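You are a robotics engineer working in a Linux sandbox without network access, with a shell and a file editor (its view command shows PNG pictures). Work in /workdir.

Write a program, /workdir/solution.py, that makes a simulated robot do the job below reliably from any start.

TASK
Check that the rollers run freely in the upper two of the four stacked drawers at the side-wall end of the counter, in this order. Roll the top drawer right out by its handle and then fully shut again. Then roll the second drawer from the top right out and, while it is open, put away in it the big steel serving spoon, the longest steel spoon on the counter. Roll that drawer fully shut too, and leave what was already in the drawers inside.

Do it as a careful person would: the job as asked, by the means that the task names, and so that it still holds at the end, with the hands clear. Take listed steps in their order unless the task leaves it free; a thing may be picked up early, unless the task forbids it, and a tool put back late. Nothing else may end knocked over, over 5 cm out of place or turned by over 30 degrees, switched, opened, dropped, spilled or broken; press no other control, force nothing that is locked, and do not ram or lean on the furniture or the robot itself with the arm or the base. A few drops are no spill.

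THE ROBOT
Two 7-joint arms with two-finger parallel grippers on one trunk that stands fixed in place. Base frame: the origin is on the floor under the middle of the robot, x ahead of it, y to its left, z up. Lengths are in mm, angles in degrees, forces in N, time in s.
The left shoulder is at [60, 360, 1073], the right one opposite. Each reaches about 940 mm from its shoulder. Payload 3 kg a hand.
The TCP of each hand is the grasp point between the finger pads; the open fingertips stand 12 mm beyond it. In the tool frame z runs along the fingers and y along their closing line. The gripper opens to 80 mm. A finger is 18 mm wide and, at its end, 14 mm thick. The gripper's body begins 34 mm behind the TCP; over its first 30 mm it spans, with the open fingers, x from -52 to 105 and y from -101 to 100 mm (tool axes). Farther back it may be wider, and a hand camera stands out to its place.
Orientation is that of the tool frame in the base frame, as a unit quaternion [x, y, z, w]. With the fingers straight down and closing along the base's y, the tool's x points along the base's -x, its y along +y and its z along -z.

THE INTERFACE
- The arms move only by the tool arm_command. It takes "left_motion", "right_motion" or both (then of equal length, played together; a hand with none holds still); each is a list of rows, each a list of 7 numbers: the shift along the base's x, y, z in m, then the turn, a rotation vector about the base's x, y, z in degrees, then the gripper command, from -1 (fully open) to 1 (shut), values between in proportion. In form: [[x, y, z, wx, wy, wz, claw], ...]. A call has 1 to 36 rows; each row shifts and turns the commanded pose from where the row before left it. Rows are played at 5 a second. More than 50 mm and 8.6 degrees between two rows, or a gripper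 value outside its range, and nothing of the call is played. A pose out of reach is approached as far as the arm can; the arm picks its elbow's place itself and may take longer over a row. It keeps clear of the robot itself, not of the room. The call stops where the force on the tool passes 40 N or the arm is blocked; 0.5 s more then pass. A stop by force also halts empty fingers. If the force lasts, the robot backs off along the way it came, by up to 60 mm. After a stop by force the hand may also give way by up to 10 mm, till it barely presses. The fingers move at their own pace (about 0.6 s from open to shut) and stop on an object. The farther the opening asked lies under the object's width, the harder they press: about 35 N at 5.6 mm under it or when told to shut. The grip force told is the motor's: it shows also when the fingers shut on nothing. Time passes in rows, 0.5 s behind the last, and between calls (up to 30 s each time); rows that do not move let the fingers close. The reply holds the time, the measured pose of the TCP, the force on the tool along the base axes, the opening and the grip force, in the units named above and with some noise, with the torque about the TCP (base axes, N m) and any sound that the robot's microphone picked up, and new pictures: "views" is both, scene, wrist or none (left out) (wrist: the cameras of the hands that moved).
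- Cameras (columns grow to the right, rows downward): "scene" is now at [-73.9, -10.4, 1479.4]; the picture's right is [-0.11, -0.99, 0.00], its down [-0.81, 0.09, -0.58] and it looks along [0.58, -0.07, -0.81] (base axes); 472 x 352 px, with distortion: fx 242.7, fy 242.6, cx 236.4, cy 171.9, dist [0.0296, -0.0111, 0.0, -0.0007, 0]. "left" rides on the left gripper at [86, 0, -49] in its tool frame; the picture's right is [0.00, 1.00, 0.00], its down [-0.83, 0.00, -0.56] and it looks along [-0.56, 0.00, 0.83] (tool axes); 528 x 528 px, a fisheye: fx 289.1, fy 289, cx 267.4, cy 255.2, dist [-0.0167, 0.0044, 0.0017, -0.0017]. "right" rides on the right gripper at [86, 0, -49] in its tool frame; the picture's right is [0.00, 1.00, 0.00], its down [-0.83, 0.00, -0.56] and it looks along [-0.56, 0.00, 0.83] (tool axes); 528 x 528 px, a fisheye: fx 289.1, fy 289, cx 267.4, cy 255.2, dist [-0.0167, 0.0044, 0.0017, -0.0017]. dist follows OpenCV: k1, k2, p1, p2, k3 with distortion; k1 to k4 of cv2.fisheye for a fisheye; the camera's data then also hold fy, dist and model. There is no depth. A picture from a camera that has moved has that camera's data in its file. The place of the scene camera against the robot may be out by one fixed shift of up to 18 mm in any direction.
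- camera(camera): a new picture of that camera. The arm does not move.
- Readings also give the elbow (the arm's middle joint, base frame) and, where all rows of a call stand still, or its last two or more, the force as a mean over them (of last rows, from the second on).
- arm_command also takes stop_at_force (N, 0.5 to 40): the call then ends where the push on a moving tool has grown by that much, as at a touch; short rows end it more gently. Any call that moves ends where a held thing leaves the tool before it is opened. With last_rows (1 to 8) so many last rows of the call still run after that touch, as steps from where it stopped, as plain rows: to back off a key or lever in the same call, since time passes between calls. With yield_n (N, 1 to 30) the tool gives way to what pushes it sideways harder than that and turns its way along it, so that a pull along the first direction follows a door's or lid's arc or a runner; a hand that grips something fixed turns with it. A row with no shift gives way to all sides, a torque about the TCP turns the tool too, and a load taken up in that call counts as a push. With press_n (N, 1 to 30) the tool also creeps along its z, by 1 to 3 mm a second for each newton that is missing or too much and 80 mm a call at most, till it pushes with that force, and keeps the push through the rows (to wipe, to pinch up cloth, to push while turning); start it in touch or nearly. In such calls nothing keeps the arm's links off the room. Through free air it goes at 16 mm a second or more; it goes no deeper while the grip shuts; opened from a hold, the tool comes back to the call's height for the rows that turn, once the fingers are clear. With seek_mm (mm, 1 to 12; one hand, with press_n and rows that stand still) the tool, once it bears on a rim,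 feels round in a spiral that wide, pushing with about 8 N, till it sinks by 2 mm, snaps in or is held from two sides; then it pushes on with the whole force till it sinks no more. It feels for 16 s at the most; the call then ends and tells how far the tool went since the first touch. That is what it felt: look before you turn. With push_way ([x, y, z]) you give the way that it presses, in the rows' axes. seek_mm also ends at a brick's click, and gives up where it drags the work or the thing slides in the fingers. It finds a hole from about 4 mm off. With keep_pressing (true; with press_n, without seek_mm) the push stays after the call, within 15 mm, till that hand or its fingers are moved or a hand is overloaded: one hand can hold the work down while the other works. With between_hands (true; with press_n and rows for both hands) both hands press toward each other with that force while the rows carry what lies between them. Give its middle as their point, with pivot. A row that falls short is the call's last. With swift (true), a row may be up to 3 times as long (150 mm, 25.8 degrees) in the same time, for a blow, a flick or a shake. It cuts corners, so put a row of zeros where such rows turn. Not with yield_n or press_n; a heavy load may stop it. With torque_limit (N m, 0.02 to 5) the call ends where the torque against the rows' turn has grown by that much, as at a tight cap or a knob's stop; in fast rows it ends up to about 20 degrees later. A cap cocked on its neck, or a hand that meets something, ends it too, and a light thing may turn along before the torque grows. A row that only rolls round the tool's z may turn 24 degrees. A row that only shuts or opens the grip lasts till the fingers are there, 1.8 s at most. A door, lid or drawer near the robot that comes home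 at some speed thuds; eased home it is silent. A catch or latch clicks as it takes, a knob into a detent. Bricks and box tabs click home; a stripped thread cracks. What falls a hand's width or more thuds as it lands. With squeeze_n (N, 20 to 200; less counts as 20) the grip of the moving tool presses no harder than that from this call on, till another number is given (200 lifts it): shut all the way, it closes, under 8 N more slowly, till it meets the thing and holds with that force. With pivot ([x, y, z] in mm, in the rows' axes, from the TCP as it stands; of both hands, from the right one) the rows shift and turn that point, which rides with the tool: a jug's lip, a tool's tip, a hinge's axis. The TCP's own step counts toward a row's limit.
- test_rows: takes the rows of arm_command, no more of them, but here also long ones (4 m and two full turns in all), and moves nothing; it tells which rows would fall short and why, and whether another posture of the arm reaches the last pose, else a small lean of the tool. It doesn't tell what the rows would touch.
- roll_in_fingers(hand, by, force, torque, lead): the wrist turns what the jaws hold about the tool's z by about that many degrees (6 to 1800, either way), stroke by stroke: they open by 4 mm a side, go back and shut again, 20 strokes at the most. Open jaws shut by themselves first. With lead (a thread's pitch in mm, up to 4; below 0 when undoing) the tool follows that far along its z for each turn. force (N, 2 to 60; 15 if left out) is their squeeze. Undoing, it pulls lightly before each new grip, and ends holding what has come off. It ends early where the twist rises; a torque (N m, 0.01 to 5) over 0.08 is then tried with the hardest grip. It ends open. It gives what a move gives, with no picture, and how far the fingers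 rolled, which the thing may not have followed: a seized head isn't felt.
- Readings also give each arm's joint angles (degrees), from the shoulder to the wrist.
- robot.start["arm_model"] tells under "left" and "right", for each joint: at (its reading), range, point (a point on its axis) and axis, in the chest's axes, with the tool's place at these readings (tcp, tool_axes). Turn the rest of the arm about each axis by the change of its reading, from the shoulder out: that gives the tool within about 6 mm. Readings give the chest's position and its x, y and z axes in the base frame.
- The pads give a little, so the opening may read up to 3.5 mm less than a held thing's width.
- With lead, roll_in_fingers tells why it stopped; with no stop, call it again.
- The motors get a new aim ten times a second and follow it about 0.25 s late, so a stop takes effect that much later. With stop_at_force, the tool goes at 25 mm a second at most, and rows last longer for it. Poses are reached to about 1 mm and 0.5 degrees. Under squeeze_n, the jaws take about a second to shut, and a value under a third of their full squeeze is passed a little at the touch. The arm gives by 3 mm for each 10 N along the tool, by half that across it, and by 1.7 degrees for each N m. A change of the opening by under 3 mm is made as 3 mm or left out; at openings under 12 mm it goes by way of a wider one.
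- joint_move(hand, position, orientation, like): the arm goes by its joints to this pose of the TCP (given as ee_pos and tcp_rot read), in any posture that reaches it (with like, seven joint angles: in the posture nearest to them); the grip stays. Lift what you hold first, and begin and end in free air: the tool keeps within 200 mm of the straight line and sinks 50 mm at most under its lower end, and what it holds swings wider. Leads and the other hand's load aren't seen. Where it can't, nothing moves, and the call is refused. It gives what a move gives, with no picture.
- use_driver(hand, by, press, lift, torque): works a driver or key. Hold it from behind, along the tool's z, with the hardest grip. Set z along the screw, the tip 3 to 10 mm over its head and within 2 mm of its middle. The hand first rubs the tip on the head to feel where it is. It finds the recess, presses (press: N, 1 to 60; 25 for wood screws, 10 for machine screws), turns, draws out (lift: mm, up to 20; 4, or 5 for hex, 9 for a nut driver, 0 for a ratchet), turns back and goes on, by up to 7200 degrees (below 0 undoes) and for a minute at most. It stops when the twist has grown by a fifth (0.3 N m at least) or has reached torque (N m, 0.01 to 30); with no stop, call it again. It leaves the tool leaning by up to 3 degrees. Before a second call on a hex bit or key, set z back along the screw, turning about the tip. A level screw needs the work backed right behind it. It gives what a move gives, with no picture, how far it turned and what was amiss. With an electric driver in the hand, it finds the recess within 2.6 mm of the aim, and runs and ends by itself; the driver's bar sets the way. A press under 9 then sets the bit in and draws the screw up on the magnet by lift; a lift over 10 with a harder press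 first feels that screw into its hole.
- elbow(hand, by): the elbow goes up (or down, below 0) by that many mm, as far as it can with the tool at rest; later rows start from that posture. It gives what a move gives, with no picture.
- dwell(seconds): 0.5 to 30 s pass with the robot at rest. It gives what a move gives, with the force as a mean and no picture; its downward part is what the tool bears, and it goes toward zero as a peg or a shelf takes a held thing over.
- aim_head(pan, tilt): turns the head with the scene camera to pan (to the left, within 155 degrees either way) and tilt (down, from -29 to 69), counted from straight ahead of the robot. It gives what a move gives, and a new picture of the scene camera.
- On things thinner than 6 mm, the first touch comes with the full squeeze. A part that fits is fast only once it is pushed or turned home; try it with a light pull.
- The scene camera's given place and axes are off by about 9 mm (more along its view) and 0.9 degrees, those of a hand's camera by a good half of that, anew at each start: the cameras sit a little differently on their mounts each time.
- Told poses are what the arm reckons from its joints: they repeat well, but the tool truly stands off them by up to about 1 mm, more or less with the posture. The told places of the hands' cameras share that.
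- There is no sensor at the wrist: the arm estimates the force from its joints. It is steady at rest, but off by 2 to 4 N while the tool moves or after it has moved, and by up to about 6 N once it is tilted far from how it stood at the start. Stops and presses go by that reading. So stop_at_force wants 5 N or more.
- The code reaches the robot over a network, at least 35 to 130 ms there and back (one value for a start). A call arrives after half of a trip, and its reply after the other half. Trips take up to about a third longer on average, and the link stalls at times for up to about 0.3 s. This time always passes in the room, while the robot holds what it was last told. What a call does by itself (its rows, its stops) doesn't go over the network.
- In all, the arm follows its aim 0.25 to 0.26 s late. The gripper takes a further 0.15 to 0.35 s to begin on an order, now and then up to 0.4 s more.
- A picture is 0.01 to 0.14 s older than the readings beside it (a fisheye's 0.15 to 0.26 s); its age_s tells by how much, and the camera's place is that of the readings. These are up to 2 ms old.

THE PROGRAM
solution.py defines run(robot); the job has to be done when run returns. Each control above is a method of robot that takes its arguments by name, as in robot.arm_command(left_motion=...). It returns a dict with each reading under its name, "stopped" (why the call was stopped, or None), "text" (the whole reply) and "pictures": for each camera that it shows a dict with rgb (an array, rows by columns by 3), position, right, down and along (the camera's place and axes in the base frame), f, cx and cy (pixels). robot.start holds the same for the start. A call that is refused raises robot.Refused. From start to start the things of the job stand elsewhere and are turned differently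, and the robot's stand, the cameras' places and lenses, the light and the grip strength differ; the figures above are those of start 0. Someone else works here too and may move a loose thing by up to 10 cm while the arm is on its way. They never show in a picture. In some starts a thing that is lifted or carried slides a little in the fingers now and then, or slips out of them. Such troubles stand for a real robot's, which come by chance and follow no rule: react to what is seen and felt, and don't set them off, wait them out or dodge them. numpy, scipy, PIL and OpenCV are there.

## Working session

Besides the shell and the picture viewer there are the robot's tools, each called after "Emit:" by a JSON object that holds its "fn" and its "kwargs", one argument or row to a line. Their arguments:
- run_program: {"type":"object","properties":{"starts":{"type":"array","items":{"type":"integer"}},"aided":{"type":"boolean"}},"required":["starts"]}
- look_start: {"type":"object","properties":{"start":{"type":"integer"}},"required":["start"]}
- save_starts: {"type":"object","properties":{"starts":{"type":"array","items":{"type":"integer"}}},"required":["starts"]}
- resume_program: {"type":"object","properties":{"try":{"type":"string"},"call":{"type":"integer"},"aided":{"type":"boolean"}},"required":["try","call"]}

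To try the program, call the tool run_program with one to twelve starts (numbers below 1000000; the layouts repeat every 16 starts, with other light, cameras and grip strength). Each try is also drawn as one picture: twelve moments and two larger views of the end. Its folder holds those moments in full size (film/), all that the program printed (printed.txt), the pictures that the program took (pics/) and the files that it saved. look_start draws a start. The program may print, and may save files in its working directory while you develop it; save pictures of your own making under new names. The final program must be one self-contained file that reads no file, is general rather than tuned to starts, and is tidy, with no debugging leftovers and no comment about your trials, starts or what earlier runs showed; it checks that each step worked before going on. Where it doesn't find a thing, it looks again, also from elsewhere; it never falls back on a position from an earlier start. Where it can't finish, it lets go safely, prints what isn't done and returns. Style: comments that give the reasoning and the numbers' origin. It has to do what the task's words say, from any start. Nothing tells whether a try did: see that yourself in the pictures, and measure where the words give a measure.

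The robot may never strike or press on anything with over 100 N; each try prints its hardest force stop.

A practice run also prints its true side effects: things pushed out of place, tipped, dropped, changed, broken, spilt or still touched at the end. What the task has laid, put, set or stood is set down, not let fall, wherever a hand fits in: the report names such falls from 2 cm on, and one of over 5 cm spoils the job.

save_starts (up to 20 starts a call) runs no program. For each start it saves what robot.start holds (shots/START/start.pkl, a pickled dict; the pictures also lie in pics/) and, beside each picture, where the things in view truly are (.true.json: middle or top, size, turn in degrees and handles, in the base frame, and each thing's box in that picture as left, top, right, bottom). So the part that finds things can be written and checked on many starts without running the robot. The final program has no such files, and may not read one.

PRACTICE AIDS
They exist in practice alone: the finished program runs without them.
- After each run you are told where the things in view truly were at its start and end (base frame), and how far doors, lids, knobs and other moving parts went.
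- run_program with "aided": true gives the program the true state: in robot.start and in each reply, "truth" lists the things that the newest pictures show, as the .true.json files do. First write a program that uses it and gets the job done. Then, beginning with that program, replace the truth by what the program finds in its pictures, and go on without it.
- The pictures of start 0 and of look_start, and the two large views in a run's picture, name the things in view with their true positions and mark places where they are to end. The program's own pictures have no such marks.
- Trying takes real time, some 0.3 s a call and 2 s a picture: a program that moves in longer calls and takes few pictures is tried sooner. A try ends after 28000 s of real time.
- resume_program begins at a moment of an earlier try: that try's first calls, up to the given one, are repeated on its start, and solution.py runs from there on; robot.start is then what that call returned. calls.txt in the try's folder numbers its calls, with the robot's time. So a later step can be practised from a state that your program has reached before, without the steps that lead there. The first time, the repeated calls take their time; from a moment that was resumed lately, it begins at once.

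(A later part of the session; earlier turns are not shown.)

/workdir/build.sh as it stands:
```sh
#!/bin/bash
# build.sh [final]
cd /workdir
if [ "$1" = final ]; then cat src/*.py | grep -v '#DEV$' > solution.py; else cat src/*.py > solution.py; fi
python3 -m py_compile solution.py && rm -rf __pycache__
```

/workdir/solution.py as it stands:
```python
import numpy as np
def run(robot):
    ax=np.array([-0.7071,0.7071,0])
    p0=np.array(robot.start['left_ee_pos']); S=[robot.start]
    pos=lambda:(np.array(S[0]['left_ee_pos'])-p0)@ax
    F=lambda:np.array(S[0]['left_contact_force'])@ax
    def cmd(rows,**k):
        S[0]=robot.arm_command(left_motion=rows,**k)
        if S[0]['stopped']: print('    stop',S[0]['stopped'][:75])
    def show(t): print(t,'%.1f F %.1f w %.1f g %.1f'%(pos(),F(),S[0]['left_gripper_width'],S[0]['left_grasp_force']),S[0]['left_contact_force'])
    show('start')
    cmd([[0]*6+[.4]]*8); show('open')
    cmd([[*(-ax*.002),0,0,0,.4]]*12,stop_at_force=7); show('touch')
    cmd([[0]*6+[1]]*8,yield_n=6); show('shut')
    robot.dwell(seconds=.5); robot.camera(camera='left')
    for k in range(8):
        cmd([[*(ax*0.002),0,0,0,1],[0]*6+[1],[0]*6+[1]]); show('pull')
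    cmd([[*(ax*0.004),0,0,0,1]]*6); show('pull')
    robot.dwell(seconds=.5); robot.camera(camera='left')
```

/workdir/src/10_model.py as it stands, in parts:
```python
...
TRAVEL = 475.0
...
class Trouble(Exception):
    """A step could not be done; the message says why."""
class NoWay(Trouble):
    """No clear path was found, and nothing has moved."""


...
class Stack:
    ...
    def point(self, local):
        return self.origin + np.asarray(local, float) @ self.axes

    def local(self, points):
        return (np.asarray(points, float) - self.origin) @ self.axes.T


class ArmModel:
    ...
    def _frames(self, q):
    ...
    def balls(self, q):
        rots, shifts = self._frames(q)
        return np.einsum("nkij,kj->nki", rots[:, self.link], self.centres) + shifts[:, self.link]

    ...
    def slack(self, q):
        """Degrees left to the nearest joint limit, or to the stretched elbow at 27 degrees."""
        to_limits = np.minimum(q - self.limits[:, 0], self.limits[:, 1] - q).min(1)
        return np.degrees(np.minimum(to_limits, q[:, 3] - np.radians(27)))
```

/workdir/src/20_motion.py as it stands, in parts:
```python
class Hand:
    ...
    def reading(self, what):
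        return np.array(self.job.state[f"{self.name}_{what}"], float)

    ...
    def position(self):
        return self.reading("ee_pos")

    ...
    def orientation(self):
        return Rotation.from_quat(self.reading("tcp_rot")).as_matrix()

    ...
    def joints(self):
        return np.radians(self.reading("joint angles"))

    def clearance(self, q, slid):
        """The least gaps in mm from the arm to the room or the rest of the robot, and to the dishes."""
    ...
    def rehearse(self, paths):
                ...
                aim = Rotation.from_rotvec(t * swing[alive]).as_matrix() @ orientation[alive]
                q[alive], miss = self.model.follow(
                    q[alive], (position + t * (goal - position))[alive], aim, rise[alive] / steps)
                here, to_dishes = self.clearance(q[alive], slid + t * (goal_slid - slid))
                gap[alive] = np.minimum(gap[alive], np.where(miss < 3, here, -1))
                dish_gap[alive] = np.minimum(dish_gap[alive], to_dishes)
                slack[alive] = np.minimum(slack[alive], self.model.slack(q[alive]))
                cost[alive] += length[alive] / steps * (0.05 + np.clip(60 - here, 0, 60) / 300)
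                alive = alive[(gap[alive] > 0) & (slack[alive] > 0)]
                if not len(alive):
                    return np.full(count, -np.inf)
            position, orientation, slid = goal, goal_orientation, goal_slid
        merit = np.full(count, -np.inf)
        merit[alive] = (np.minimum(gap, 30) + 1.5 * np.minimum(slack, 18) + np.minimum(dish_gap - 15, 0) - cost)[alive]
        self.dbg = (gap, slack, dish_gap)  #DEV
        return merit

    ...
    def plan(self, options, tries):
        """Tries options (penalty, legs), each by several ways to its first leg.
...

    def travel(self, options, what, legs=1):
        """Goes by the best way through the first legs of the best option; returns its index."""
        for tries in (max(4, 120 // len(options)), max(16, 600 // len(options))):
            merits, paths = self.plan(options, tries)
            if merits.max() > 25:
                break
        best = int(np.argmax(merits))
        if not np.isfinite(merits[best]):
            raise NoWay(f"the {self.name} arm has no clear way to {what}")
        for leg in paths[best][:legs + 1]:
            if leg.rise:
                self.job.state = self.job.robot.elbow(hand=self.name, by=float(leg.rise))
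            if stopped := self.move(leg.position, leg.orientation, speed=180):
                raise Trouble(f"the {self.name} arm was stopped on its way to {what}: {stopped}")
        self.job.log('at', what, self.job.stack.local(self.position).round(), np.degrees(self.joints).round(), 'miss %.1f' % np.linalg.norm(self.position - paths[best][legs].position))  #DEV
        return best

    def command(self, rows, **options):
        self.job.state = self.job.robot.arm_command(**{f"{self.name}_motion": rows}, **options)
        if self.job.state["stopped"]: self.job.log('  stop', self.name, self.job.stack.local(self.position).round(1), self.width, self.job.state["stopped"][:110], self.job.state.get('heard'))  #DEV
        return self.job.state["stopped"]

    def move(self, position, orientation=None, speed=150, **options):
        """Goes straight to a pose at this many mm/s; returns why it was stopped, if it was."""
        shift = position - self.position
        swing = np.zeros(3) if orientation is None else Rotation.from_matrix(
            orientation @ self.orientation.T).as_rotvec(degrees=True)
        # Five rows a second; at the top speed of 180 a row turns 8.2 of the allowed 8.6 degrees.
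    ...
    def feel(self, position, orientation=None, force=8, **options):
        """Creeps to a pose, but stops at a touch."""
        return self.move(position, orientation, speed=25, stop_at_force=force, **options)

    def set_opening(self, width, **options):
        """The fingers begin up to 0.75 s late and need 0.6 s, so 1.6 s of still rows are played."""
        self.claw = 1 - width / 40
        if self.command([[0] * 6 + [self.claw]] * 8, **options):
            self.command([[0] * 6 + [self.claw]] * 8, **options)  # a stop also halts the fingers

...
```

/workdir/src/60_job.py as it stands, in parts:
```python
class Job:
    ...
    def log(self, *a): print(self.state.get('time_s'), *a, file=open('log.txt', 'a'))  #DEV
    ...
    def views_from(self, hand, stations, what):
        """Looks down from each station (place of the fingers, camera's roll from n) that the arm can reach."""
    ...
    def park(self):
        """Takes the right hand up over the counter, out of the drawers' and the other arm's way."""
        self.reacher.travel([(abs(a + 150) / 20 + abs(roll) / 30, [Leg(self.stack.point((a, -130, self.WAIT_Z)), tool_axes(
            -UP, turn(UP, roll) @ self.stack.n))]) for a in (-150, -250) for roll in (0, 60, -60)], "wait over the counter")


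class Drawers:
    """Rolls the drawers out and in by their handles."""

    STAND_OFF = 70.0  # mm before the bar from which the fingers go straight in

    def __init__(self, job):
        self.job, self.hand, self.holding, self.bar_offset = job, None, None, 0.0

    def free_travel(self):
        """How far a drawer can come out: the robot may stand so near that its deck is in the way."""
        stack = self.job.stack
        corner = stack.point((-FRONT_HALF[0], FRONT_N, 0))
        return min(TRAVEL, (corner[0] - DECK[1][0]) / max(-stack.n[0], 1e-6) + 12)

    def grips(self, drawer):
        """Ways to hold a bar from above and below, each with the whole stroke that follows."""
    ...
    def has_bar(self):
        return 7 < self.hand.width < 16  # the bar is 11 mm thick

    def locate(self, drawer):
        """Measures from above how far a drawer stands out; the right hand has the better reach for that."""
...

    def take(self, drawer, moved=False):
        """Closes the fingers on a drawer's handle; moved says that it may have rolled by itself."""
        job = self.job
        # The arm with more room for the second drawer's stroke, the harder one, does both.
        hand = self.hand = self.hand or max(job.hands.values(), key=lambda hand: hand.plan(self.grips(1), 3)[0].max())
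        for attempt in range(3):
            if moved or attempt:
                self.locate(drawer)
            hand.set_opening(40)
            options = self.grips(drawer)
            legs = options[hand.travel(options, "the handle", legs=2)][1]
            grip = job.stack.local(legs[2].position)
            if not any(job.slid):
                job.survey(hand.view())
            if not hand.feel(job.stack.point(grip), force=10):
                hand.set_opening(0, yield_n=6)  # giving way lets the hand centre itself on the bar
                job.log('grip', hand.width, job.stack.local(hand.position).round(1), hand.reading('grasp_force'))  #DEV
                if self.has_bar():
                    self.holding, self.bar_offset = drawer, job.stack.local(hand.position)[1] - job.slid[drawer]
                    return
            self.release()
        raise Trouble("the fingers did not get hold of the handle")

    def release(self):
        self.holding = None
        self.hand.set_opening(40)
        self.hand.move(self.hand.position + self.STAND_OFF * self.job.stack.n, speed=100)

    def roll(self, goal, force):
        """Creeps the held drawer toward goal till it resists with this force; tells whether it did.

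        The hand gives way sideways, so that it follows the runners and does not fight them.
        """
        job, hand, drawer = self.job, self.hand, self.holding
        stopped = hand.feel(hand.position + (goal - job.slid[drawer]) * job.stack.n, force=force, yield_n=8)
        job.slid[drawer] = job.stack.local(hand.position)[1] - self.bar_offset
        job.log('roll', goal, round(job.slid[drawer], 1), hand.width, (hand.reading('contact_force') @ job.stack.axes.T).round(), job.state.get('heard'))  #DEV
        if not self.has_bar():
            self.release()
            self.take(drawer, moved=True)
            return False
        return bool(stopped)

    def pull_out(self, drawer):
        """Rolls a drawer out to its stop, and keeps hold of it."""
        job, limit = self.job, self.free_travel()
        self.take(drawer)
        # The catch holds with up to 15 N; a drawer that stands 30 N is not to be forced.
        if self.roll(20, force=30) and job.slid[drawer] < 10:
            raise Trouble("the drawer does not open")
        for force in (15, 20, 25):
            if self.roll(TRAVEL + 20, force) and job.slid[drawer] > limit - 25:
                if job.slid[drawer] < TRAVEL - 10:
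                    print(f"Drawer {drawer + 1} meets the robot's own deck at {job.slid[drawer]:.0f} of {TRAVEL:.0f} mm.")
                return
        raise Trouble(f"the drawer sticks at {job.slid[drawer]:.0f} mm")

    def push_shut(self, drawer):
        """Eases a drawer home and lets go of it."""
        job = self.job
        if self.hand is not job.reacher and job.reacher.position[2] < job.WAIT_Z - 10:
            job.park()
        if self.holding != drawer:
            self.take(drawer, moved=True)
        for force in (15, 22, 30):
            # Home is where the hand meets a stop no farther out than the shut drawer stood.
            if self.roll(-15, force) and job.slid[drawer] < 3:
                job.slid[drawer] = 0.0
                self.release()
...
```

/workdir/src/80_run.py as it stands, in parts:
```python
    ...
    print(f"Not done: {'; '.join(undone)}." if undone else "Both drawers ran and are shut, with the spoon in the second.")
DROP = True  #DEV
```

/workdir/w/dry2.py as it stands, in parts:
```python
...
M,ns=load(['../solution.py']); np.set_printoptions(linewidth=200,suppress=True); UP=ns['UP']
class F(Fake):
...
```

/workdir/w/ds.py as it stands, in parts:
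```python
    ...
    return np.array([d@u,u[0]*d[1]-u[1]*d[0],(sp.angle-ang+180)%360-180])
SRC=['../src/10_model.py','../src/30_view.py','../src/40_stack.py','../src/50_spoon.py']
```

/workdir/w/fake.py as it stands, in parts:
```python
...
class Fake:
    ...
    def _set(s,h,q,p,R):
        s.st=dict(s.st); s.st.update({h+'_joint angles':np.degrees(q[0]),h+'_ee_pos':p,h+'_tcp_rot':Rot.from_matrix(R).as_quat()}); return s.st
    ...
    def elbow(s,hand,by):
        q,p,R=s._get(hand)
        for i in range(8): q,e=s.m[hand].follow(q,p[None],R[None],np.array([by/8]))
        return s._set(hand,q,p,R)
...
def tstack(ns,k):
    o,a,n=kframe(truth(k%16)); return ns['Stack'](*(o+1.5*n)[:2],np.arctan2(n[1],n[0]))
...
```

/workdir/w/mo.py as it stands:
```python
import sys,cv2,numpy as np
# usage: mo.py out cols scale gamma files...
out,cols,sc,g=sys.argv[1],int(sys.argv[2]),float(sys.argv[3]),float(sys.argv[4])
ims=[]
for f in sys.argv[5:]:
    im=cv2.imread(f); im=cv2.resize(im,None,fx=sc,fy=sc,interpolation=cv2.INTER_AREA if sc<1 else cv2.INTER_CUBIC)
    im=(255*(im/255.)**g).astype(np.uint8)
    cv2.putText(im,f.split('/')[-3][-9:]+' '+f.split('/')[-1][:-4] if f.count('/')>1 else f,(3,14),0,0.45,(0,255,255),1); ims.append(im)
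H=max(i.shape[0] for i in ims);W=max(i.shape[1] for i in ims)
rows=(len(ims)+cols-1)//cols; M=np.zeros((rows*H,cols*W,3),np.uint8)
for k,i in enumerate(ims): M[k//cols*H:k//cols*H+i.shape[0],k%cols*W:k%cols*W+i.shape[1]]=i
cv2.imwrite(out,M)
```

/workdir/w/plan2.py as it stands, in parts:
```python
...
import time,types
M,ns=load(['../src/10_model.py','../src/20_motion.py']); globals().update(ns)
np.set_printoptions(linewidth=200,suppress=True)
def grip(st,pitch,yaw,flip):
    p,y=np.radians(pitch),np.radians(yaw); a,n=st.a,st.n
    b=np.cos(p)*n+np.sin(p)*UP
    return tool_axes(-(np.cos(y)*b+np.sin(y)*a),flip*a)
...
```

```bash
cd /workdir && python3 - <<'E'
def sub(f,a,b,n=1):
    s=open(f).read(); assert s.count(a)==n,(f,a,s.count(a)); open(f,'w').write(s.replace(a,b))
f='src/20_motion.py'
s=open(f).read(); i=s.index("    def travel("); j=s.index("    def command(")
s=s[:i]+'''    def travel(self, options, what, legs=1):
        """Goes by the best way through the first legs of the best option; returns its index."""
        for _ in range(3):
            for tries in (max(4, 120 // len(options)), max(16, 600 // len(options))):
                merits, paths = self.plan(options, tries)
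                if merits.max() > 25:  # room enough, and no need for the wider search
                    break
            best = int(np.argmax(merits))
            if not np.isfinite(merits[best]):
                break
            # Where the controller finds another posture than the rehearsed one, the arm may fall
            # short of a leg's end; the way is then planned anew from there.
            if all(self.reaches(leg, what) for leg in paths[best][:legs + 1]):
                self.job.log('at', what, self.job.stack.local(self.position).round(), np.degrees(self.joints).round())  #DEV
                return best
            self.job.log('MISS', what, self.job.stack.local(self.position).round(), np.degrees(self.joints).round())  #DEV
        raise NoWay(f"the {self.name} arm has no clear way to {what}")

    def reaches(self, leg, what):
        if leg.rise:
            self.job.state = self.job.robot.elbow(hand=self.name, by=float(leg.rise))
        if stopped := self.move(leg.position, leg.orientation, speed=180):
            raise Trouble(f"the {self.name} arm was stopped on its way to {what} ({stopped})")
        askew = Rotation.from_matrix(leg.orientation @ self.orientation.T).magnitude()
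        return np.linalg.norm(self.position - leg.position) < 5 and askew < np.radians(3)

'''+s[j:]
open(f,'w').write(s)
sub(f,"alive = alive[(gap[alive] > 0) & (slack[alive] > 0)]","alive = alive[(gap[alive] > 8) & (slack[alive] > 0)]  # corners jut 8 mm out of the balls")
sub('src/10_model.py','"""No clear path was found, and nothing has moved."""','"""No clear path was found; the hand is in free air."""')

f='src/60_job.py'
s=open(f).read(); i=s.index("    def roll(self")
s=s[:i]+'''    def roll(self, goal, force):
        """Creeps the held drawer toward goal, or till it resists with this force.

        The hand gives way sideways, so that it follows the runners and does not fight them.
        """
        job, hand, drawer = self.job, self.hand, self.holding
        hand.feel(hand.position + (goal - job.slid[drawer]) * job.stack.n, force=force, yield_n=8)
        job.slid[drawer] = min(job.stack.local(hand.position)[1] - self.bar_offset, TRAVEL)
        job.log('roll', goal, force, round(job.slid[drawer], 1), hand.width, (hand.reading('contact_force') @ job.stack.axes.T).round(), job.state.get('heard'))  #DEV
        if not self.has_bar():
            self.release()
            self.locate(drawer)
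            self.take(drawer)

    def hook_past_catch(self):
        """Draws the held drawer 40 mm out with the fingers shut behind the bar, then grips that again.

        A weak grip slides off at less than the catch's 18 N. But the bar fits into the hollow behind
        the pads, and bears on their rear edge when the hand is 18.5 mm deeper in than for a grip.
        """
        job, hand, drawer = self.job, self.hand, self.holding
        a, _, z = job.stack.local(hand.position)
        hand.set_opening(30)
        hand.feel(job.stack.point((a, self.bar_offset - 22, z)), force=10)
        hand.set_opening(0, yield_n=6)
        job.log('HOOK', hand.width, job.stack.local(hand.position).round(1))  #DEV
        hand.feel(job.stack.point((a, self.bar_offset - 18.5 + 40, z)), force=30)
        out = job.stack.local(hand.position)[1] - self.bar_offset + 18.5
        job.slid[drawer] = out if out > 20 else 0.0  # from nearer than that, the catch draws it back in
        hand.set_opening(30)
        hand.move(job.stack.point((a, self.bar_offset + job.slid[drawer], z)), speed=25)
        hand.set_opening(0, yield_n=6)
        job.log('  regrip', hand.width, job.slid[drawer])  #DEV

    def pull_out(self, drawer):
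        """Rolls a drawer out to its stop, and keeps hold of it."""
        job, limit = self.job, self.free_travel()
        self.take(drawer)
        # The catch holds with 18 N over the first 20 mm; a drawer that stands 30 N is not to be forced.
        self.roll(40, force=30)
        for _ in range(2):
            if job.slid[drawer] < 20:
                self.hook_past_catch()
        if job.slid[drawer] < 20:
            raise Trouble("the drawer does not open")
        for force in self.FORCES:
            self.roll(TRAVEL + 15, force)
            if job.slid[drawer] > limit - 25:
                if job.slid[drawer] < TRAVEL - 10:
                    print(f"Drawer {drawer + 1} meets the robot's own deck at {job.slid[drawer]:.0f} of {TRAVEL:.0f} mm.")
                return
        raise Trouble(f"the drawer sticks at {job.slid[drawer]:.0f} mm")

    def push_shut(self, drawer):
        """Eases a drawer home and lets go of it."""
        job = self.job
        if job.reacher.position[2] < job.WAIT_Z - 10 and not (self.hand is job.reacher and self.holding == drawer):
            job.park()
        if self.holding != drawer:
            self.take(drawer)
        for force in self.FORCES:
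            self.roll(-8, force)
            # The fingers may have slid a few mm on the bar; the catch draws in the last 10 mm anyway.
            if job.slid[drawer] < 5:
                job.slid[drawer] = 0.0
                self.release()
                return
        raise Trouble(f"the drawer still stands out by {job.slid[drawer]:.0f} mm")
'''
open(f,'w').write(s)
sub(f,'''    STAND_OFF = 70.0  # mm before the bar from which the fingers go straight in
''','''    STAND_OFF = 70.0  # mm before the bar from which the fingers go straight in
    # Rolling takes 5 N and the force reading wanders by 4 N. A drawer that stops early is tried a little harder.
    FORCES = (11, 11, 15, 20, 25)
''')
sub(f,'''    def take(self, drawer, moved=False):
        """Closes the fingers on a drawer's handle; moved says that it may have rolled by itself."""''','''    def take(self, drawer):
        """Closes the fingers on a drawer's handle, and looks for that if they miss it."""''')
sub(f,"            if moved or attempt:\n","            if attempt:\n")
sub(f,"                hand.set_opening(0, yield_n=6)  # giving","                if WEAK: hand.set_opening(0, yield_n=6, squeeze_n=20)  #DEV\n                hand.set_opening(0, yield_n=6)  # giving")
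sub('src/80_run.py',"DROP = True  #DEV","DROP, WEAK = False, False  #DEV")
E
./build.sh; cd w; python3 dry4.py
```

```text
[ 588.         -553.5           1.57079633] 90.0 [-528.   193.5 1073. ] [-528.   913.5 1073. ]
[-51. -11.   9. 122.   2.  69.  48.] [[-164.0, 164.0], [-99.0, 99.0], [-164.0, 164.0], [6.0, 174.0], [-164.0, 164.0], [-33.0, 179.0], [-209.0, 119.0]]
475 (-150, -130, 1130) 0 [-71. -12.  28. 122.   6.  69.  45.] (16, -15, -45, -1, 10) ('merit 12 gap 13 slack 6 dish 232', np.int64(3), 960)
475 (-150, -130, 1130) 60 [-16. -12. -23. 122.  -5.  69.  -7.] (0, -30, -45, 1, 0) ('merit 12 gap 13 slack 6 dish 232', np.int64(3), 960)
475 (-150, -130, 1130) -60 [-60. -11.  18. 122.   4.  69. 106.] (0, -30, -45, 1, 0) ('merit 12 gap 13 slack 6 dish 232', np.int64(3), 960)
475 (-100, 200, 1130) 0 [-24. -25.  22. 134.  10.  70.  82.] (16, -15, -45, 1, 10) ('merit 3 gap 11 slack 2 dish 302', np.int64(1), 960)
475 (-50, 455, 1050) 0 [ 29.   1.  -0. 121.   0.  58. 119.] (0, -30, -45, 1, 0) ('merit 3 gap 11 slack 2 dish 302', np.int64(1), 960)
475 (-50, 455, 1050) 90 [ 30.   1.  -1. 121.   0.  58.  29.] (0, -30, -45, 1, 0) ('merit 3 gap 11 slack 2 dish 302', np.int64(1), 960)
475 (-50, 455, 1050) -90 [  30.    1.   -1.  121.    0.   58. -151.] (0, -30, -45, 1, 0) ('merit 3 gap 11 slack 2 dish 302', np.int64(1), 960)
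475 (-50, 550, 1000) 90 [ 66.  14. -31. 113.   9.  55.  31.] (0, -30, -45, 1, 0) ('merit 3 gap 11 slack 2 dish 302', np.int64(1), 960)
475 (-50, 550, 1000) -90 [  11.   14.   27.  113.   -8.   55. -138.] (0, -30, -45, 1, 0) ('merit 3 gap 11 slack 2 dish 302', np.int64(1), 960)
420 (-150, -130, 1130) 0 [-71. -12.  28. 122.   6.  69.  45.] (8, -15, -45, -1, 10) ('merit 31 gap 25 slack 10 dish 230', np.int64(7), 960)
420 (-150, -130, 1130) 60 [-16. -12. -23. 122.  -5.  69.  -7.] (16, -15, 0, -1, 10) ('merit 21 gap 13 slack 11 dish 214', np.int64(2), 960)
420 (-150, -130, 1130) -60 [-60. -11.  18. 122.   4.  69. 106.] (16, 0, -45, -1, 100) ('merit 24 gap 23 slack 6 dish 211', np.int64(1), 960)
420 (-100, 200, 1130) 0 [-24. -25.  22. 134.  10.  70.  82.] (16, -15, -45, 1, 100) ('merit 23 gap 25 slack 5 dish 302', np.int64(7), 960)
420 (-50, 455, 1050) 0 [ 29.   1.  -0. 121.   0.  58. 119.] (0, -30, -45, 1, 0) ('merit 23 gap 25 slack 5 dish 302', np.int64(7), 960)
420 (-50, 455, 1050) 90 [ 30.   1.  -1. 121.   0.  58.  29.] (0, -30, -45, 1, 0) ('merit 23 gap 25 slack 5 dish 302', np.int64(7), 960)
420 (-50, 455, 1050) -90 [  30.    1.   -1.  121.    0.   58. -151.] (0, -30, -45, 1, 0) ('merit 23 gap 25 slack 5 dish 302', np.int64(7), 960)
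420 (-50, 550, 1000) 90 [ 66.  14. -31. 113.   9.  55.  31.] (0, -30, -45, 1, 0) ('merit 23 gap 25 slack 5 dish 302', np.int64(7), 960)
420 (-50, 550, 1000) -90 [  11.   14.   27.  113.   -8.   55. -138.] (0, -30, -45, 1, 0) ('merit 23 gap 25 slack 5 dish 302', np.int64(7), 960)
```

```bash
cd /workdir/w && cat > dry4.py <<'E'
from dry2 import *
import itertools
P=[p for p in itertools.product((0,8,16),(-30,-15,0,15,30),(-45,0,45),(1,-1),(0,10,25,100)) if not(abs(p[1])>15 and not p[1]*p[3]<0<p[1]*p[2])]
k=7; Leg=ns['Leg']
job=ns['Job'](F(k,ns)); st=job.stack=tstack(ns,k)
list(job.views_from(job.reacher,(((-60,110,1000),-30),((-60,110,1000),30)),'x')); job.park(); d=ns['Drawers'](job); h=d.hand=job.reacher
s0=job.state; job.slid[1]=475
def setq(qd):
    q=np.radians([qd]); r,s=h.model._frames(q); job.robot.st=s0; job.state=job.robot._set('right',q,r[0,6]@h.model.tcp+s[0,6],r[0,6]@h.model.tool)
for name,qd in (('park natural',[-51,-11,9,122,2,69,48]),('park twisted',[-144,31,115,120,-29,76,72]),('over drawer twisted',[-133,-38,140,126,47,33,73]),('over drawer',[-61,30,62,130,-40,42,50])):
  for lead in (None,(150,900),(100,1000),(250,950)):
    setq(qd); o=d.grips(1); job.last=None
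    if lead:
        def L(l,n): a,_,z=st.local(l.position); return Leg(st.point((a,n,lead[1])),l.orientation)
        o=[(p,[L(l[0],lead[0]),L(l[0],545)]+l) for p,l in o]
    m,_=h.plan(o,4); print(name,lead,P[m.argmax()],job.last and job.last[3:],flush=True)
E
python3 dry4.py
```

```text
park natural None (16, -15, -45, -1, 25) ('merit 8 gap 9 slack 6 dish 229', np.int64(2), 960)
park natural (150, 900) (16, -30, -45, 1, 0) ('merit 11 gap 19 slack 1 dish 227', np.int64(7), 960)
park natural (100, 1000) (16, -30, -45, 1, 25) ('merit 12 gap 19 slack 3 dish 227', np.int64(1), 960)
park natural (250, 950) (0, -30, -45, 1, 0) None
park twisted None (0, -30, -45, 1, 0) None
park twisted (150, 900) (16, -30, -45, 1, 100) ('merit 13 gap 19 slack 4 dish 226', np.int64(6), 960)
park twisted (100, 1000) (0, -30, -45, 1, 0) None
park twisted (250, 950) (0, -30, -45, 1, 0) None
over drawer twisted None (0, -30, -45, 1, 0) None
over drawer twisted (150, 900) (16, -15, -45, -1, 10) ('merit 5 gap 13 slack 3 dish 302', np.int64(1), 960)
over drawer twisted (100, 1000) (16, -15, -45, -1, 25) ('merit 3 gap 13 slack 1 dish 302', np.int64(3), 960)
over drawer twisted (250, 950) (0, -30, -45, 1, 0) None
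over drawer None (16, -30, -45, 1, 100) ('merit 27 gap 19 slack 13 dish 297', np.int64(15), 960)
over drawer (150, 900) (8, -30, -45, 1, 10) ('merit 2 gap 9 slack 4 dish 304', np.int64(5), 960)
over drawer (100, 1000) (16, -15, -45, -1, 0) ('merit 20 gap 24 slack 3 dish 302', np.int64(2), 960)
over drawer (250, 950) (0, -30, -45, 1, 0) None
```

```bash
cd /workdir/w && cat > dry5.py <<'E'
from dry2 import *
import itertools
P=[p for p in itertools.product((0,8,16),(-30,-15,0,15,30),(-45,0,45),(1,-1),(0,10,25,100)) if not(abs(p[1])>15 and not p[1]*p[3]<0<p[1]*p[2])]
k=7; Leg=ns['Leg']
job=ns['Job'](F(k,ns)); st=job.stack=tstack(ns,k)
list(job.views_from(job.reacher,(((-60,110,1000),-30),((-60,110,1000),30)),'x')); job.park(); d=ns['Drawers'](job); h=d.hand=job.reacher
def show(t): print(t,st.local(h.position).round(),np.degrees(h.joints).round(),h.model.slack(h.joints[None]).round(),h.clearance(h.joints[None],job.slid)[0].round(), 'elbow',st.local(h.model.balls(h.joints[None])[0,4]).round())
for dr in (0,1):
    o=d.grips(dr); i=h.travel(o,'h',legs=2); legs=o[i][1]; print(P[i]); h.move(legs[2].position); show('grip')
    h.move(legs[2].position+475*st.n); job.slid[dr]=475; show('out')
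    if dr==0: h.move(legs[2].position); job.slid[0]=0; h.move(legs[2].position+70*st.n)
h.move(h.position+70*st.n); show('off')
for i in range(5): h.move(h.position+80*UP); show('up')
for i in range(5): h.move(h.position-80*UP); show('down')
E
python3 dry5.py
```

```text
(8, 0, 0, -1, 0)
grip [ -0.   3. 797.] [-17.  47.  18. 114. -96.  93.  69.] [50.] [27.] elbow [-248.  137. 1230.]
out [ -0. 478. 797.] [ 30.  79.  30.  53. -77. 129.  58.] [20.] [27.] elbow [-269.  393. 1062.]
(16, -15, -45, 1, 0)
grip [-46.   3. 654.] [ -10.   59.    7.  117. -111.   78.  -92.] [40.] [25.] elbow [-219.  146. 1168.]
out [-46. 478. 654.] [  27.   82.   30.   71.  -82.  109. -106.] [17.] [25.] elbow [-261.  379. 1047.]
off [-46. 548. 654.] [  39.   93.   30.   46.  -82.  114. -116.] [6.] [89.] elbow [-312.  423.  987.]
up [-46. 548. 734.] [  33.   78.   33.   64.  -80.  117. -113.] [21.] [103.] elbow [-283.  409. 1068.]
up [-46. 548. 814.] [  30.   68.   36.   73.  -78.  120. -114.] [31.] [35.] elbow [-277.  394. 1130.]
up [-46. 548. 894.] [  28.   59.   38.   78.  -76.  123. -117.] [40.] [-25.] elbow [-283.  380. 1181.]
up [-46. 548. 974.] [  26.   51.   40.   80.  -75.  126. -121.] [48.] [-61.] elbow [-296.  368. 1223.]
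up [ -46.  548. 1054.] [  26.   45.   42.   80.  -75.  129. -128.] [50.] [-69.] elbow [-313.  359. 1255.]
down [-46. 548. 974.] [  26.   51.   40.   80.  -75.  126. -121.] [48.] [-61.] elbow [-296.  368. 1223.]
down [-46. 548. 894.] [  28.   59.   38.   78.  -76.  123. -117.] [40.] [-25.] elbow [-283.  380. 1181.]
down [-46. 548. 814.] [  30.   68.   36.   73.  -78.  120. -114.] [31.] [35.] elbow [-277.  394. 1130.]
down [-46. 548. 734.] [  33.   78.   33.   64.  -80.  117. -113.] [21.] [103.] elbow [-283.  409. 1068.]
down [-46. 548. 654.] [  39.   93.   30.   46.  -82.  114. -116.] [6.] [89.] elbow [-312.  423.  987.]
```

```bash
cd /workdir/w && cat > dry4.py <<'E'
from dry2 import *
import itertools
P=[p for p in itertools.product((0,8,16),(-30,-15,0,15,30),(-45,0,45),(1,-1),(0,10,25,100)) if not(abs(p[1])>15 and not p[1]*p[3]<0<p[1]*p[2])]
k=7; Leg=ns['Leg']
job=ns['Job'](F(k,ns)); st=job.stack=tstack(ns,k)
list(job.views_from(job.reacher,(((-60,110,1000),-30),((-60,110,1000),30)),'x')); job.park(); d=ns['Drawers'](job); h=d.hand=job.reacher
l=job.hands['left']; print(l.position); l.move(np.array([400,640,1200.])); print(np.degrees(l.joints).round())
s0=job.state; job.slid[1]=475
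def setq(qd):
    q=np.radians([qd]); r,s=h.model._frames(q); job.robot.st=s0; job.state=job.robot._set('right',q,r[0,6]@h.model.tcp+s[0,6],r[0,6]@h.model.tool)
for so in (70,40):
 d.STAND_OFF=so
 for name,qd in (('park natural',[-51,-11,9,122,2,69,48]),('park twisted',[-144,31,115,120,-29,76,72]),('over drawer twisted',[-133,-38,140,126,47,33,73]),('over drawer',[-61,30,62,130,-40,42,50])):
  for lead in (None,(545,900)):
    setq(qd); o=d.grips(1); job.last=None
    if lead:
        def L(l,n): a,_,z=st.local(l.position); return Leg(st.point((a,n,lead[1])),l.orientation)
        o=[(p,[L(l[0],475+so)]+l) for p,l in o]
    m,_=h.plan(o,4); print(so,name,lead,P[m.argmax()],job.last and job.last[3:],flush=True)
E
python3 dry4.py; cd ..; python3 w/mo.py w/o.png 3 1 0.7 runs/015_start39/pics/000_*.png
```

```text
[ 481.2  -61.3 1202.7]
[ 17. -33. -44. 121. -22.  84. -20.]
70 park natural None (16, -15, -45, -1, 100) ('merit 17 gap 20 slack 5 dish 229', np.int64(3), 960)
70 park natural (545, 900) (16, -15, -45, -1, 0) ('merit 26 gap 25 slack 6 dish 230', np.int64(12), 960)
70 park twisted None (16, -15, -45, -1, 0) ('merit 19 gap 25 slack 1 dish 234', np.int64(1), 960)
70 park twisted (545, 900) (16, -30, -45, 1, 0) ('merit 14 gap 19 slack 3 dish 231', np.int64(2), 960)
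70 over drawer twisted None (16, -15, -45, -1, 10) ('merit 19 gap 19 slack 6 dish 302', np.int64(1), 960)
70 over drawer twisted (545, 900) (16, -15, -45, -1, 0) ('merit 26 gap 25 slack 5 dish 302', np.int64(4), 960)
70 over drawer None (16, -15, -45, -1, 0) ('merit 30 gap 25 slack 8 dish 302', np.int64(19), 960)
70 over drawer (545, 900) (16, -15, -45, -1, 0) ('merit 28 gap 25 slack 7 dish 302', np.int64(40), 960)
40 park natural None (16, -15, -45, -1, 10) ('merit 37 gap 25 slack 14 dish 229', np.int64(4), 960)
40 park natural (545, 900) (16, -15, -45, -1, 0) ('merit 34 gap 25 slack 11 dish 230', np.int64(34), 960)
40 park twisted None (16, -15, 0, -1, 10) ('merit 9 gap 16 slack 1 dish 233', np.int64(1), 960)
40 park twisted (545, 900) (16, -15, 0, -1, 0) ('merit 16 gap 16 slack 4 dish 237', np.int64(3), 960)
40 over drawer twisted None (16, -15, -45, -1, 10) ('merit 16 gap 10 slack 10 dish 302', np.int64(3), 960)
40 over drawer twisted (545, 900) (16, -15, -45, -1, 10) ('merit 31 gap 25 slack 10 dish 302', np.int64(13), 960)
40 over drawer None (16, -15, -45, -1, 0) ('merit 39 gap 25 slack 14 dish 302', np.int64(30), 960)
40 over drawer (545, 900) (16, -15, -45, -1, 0) ('merit 38 gap 25 slack 13 dish 302', np.int64(85), 960)
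```

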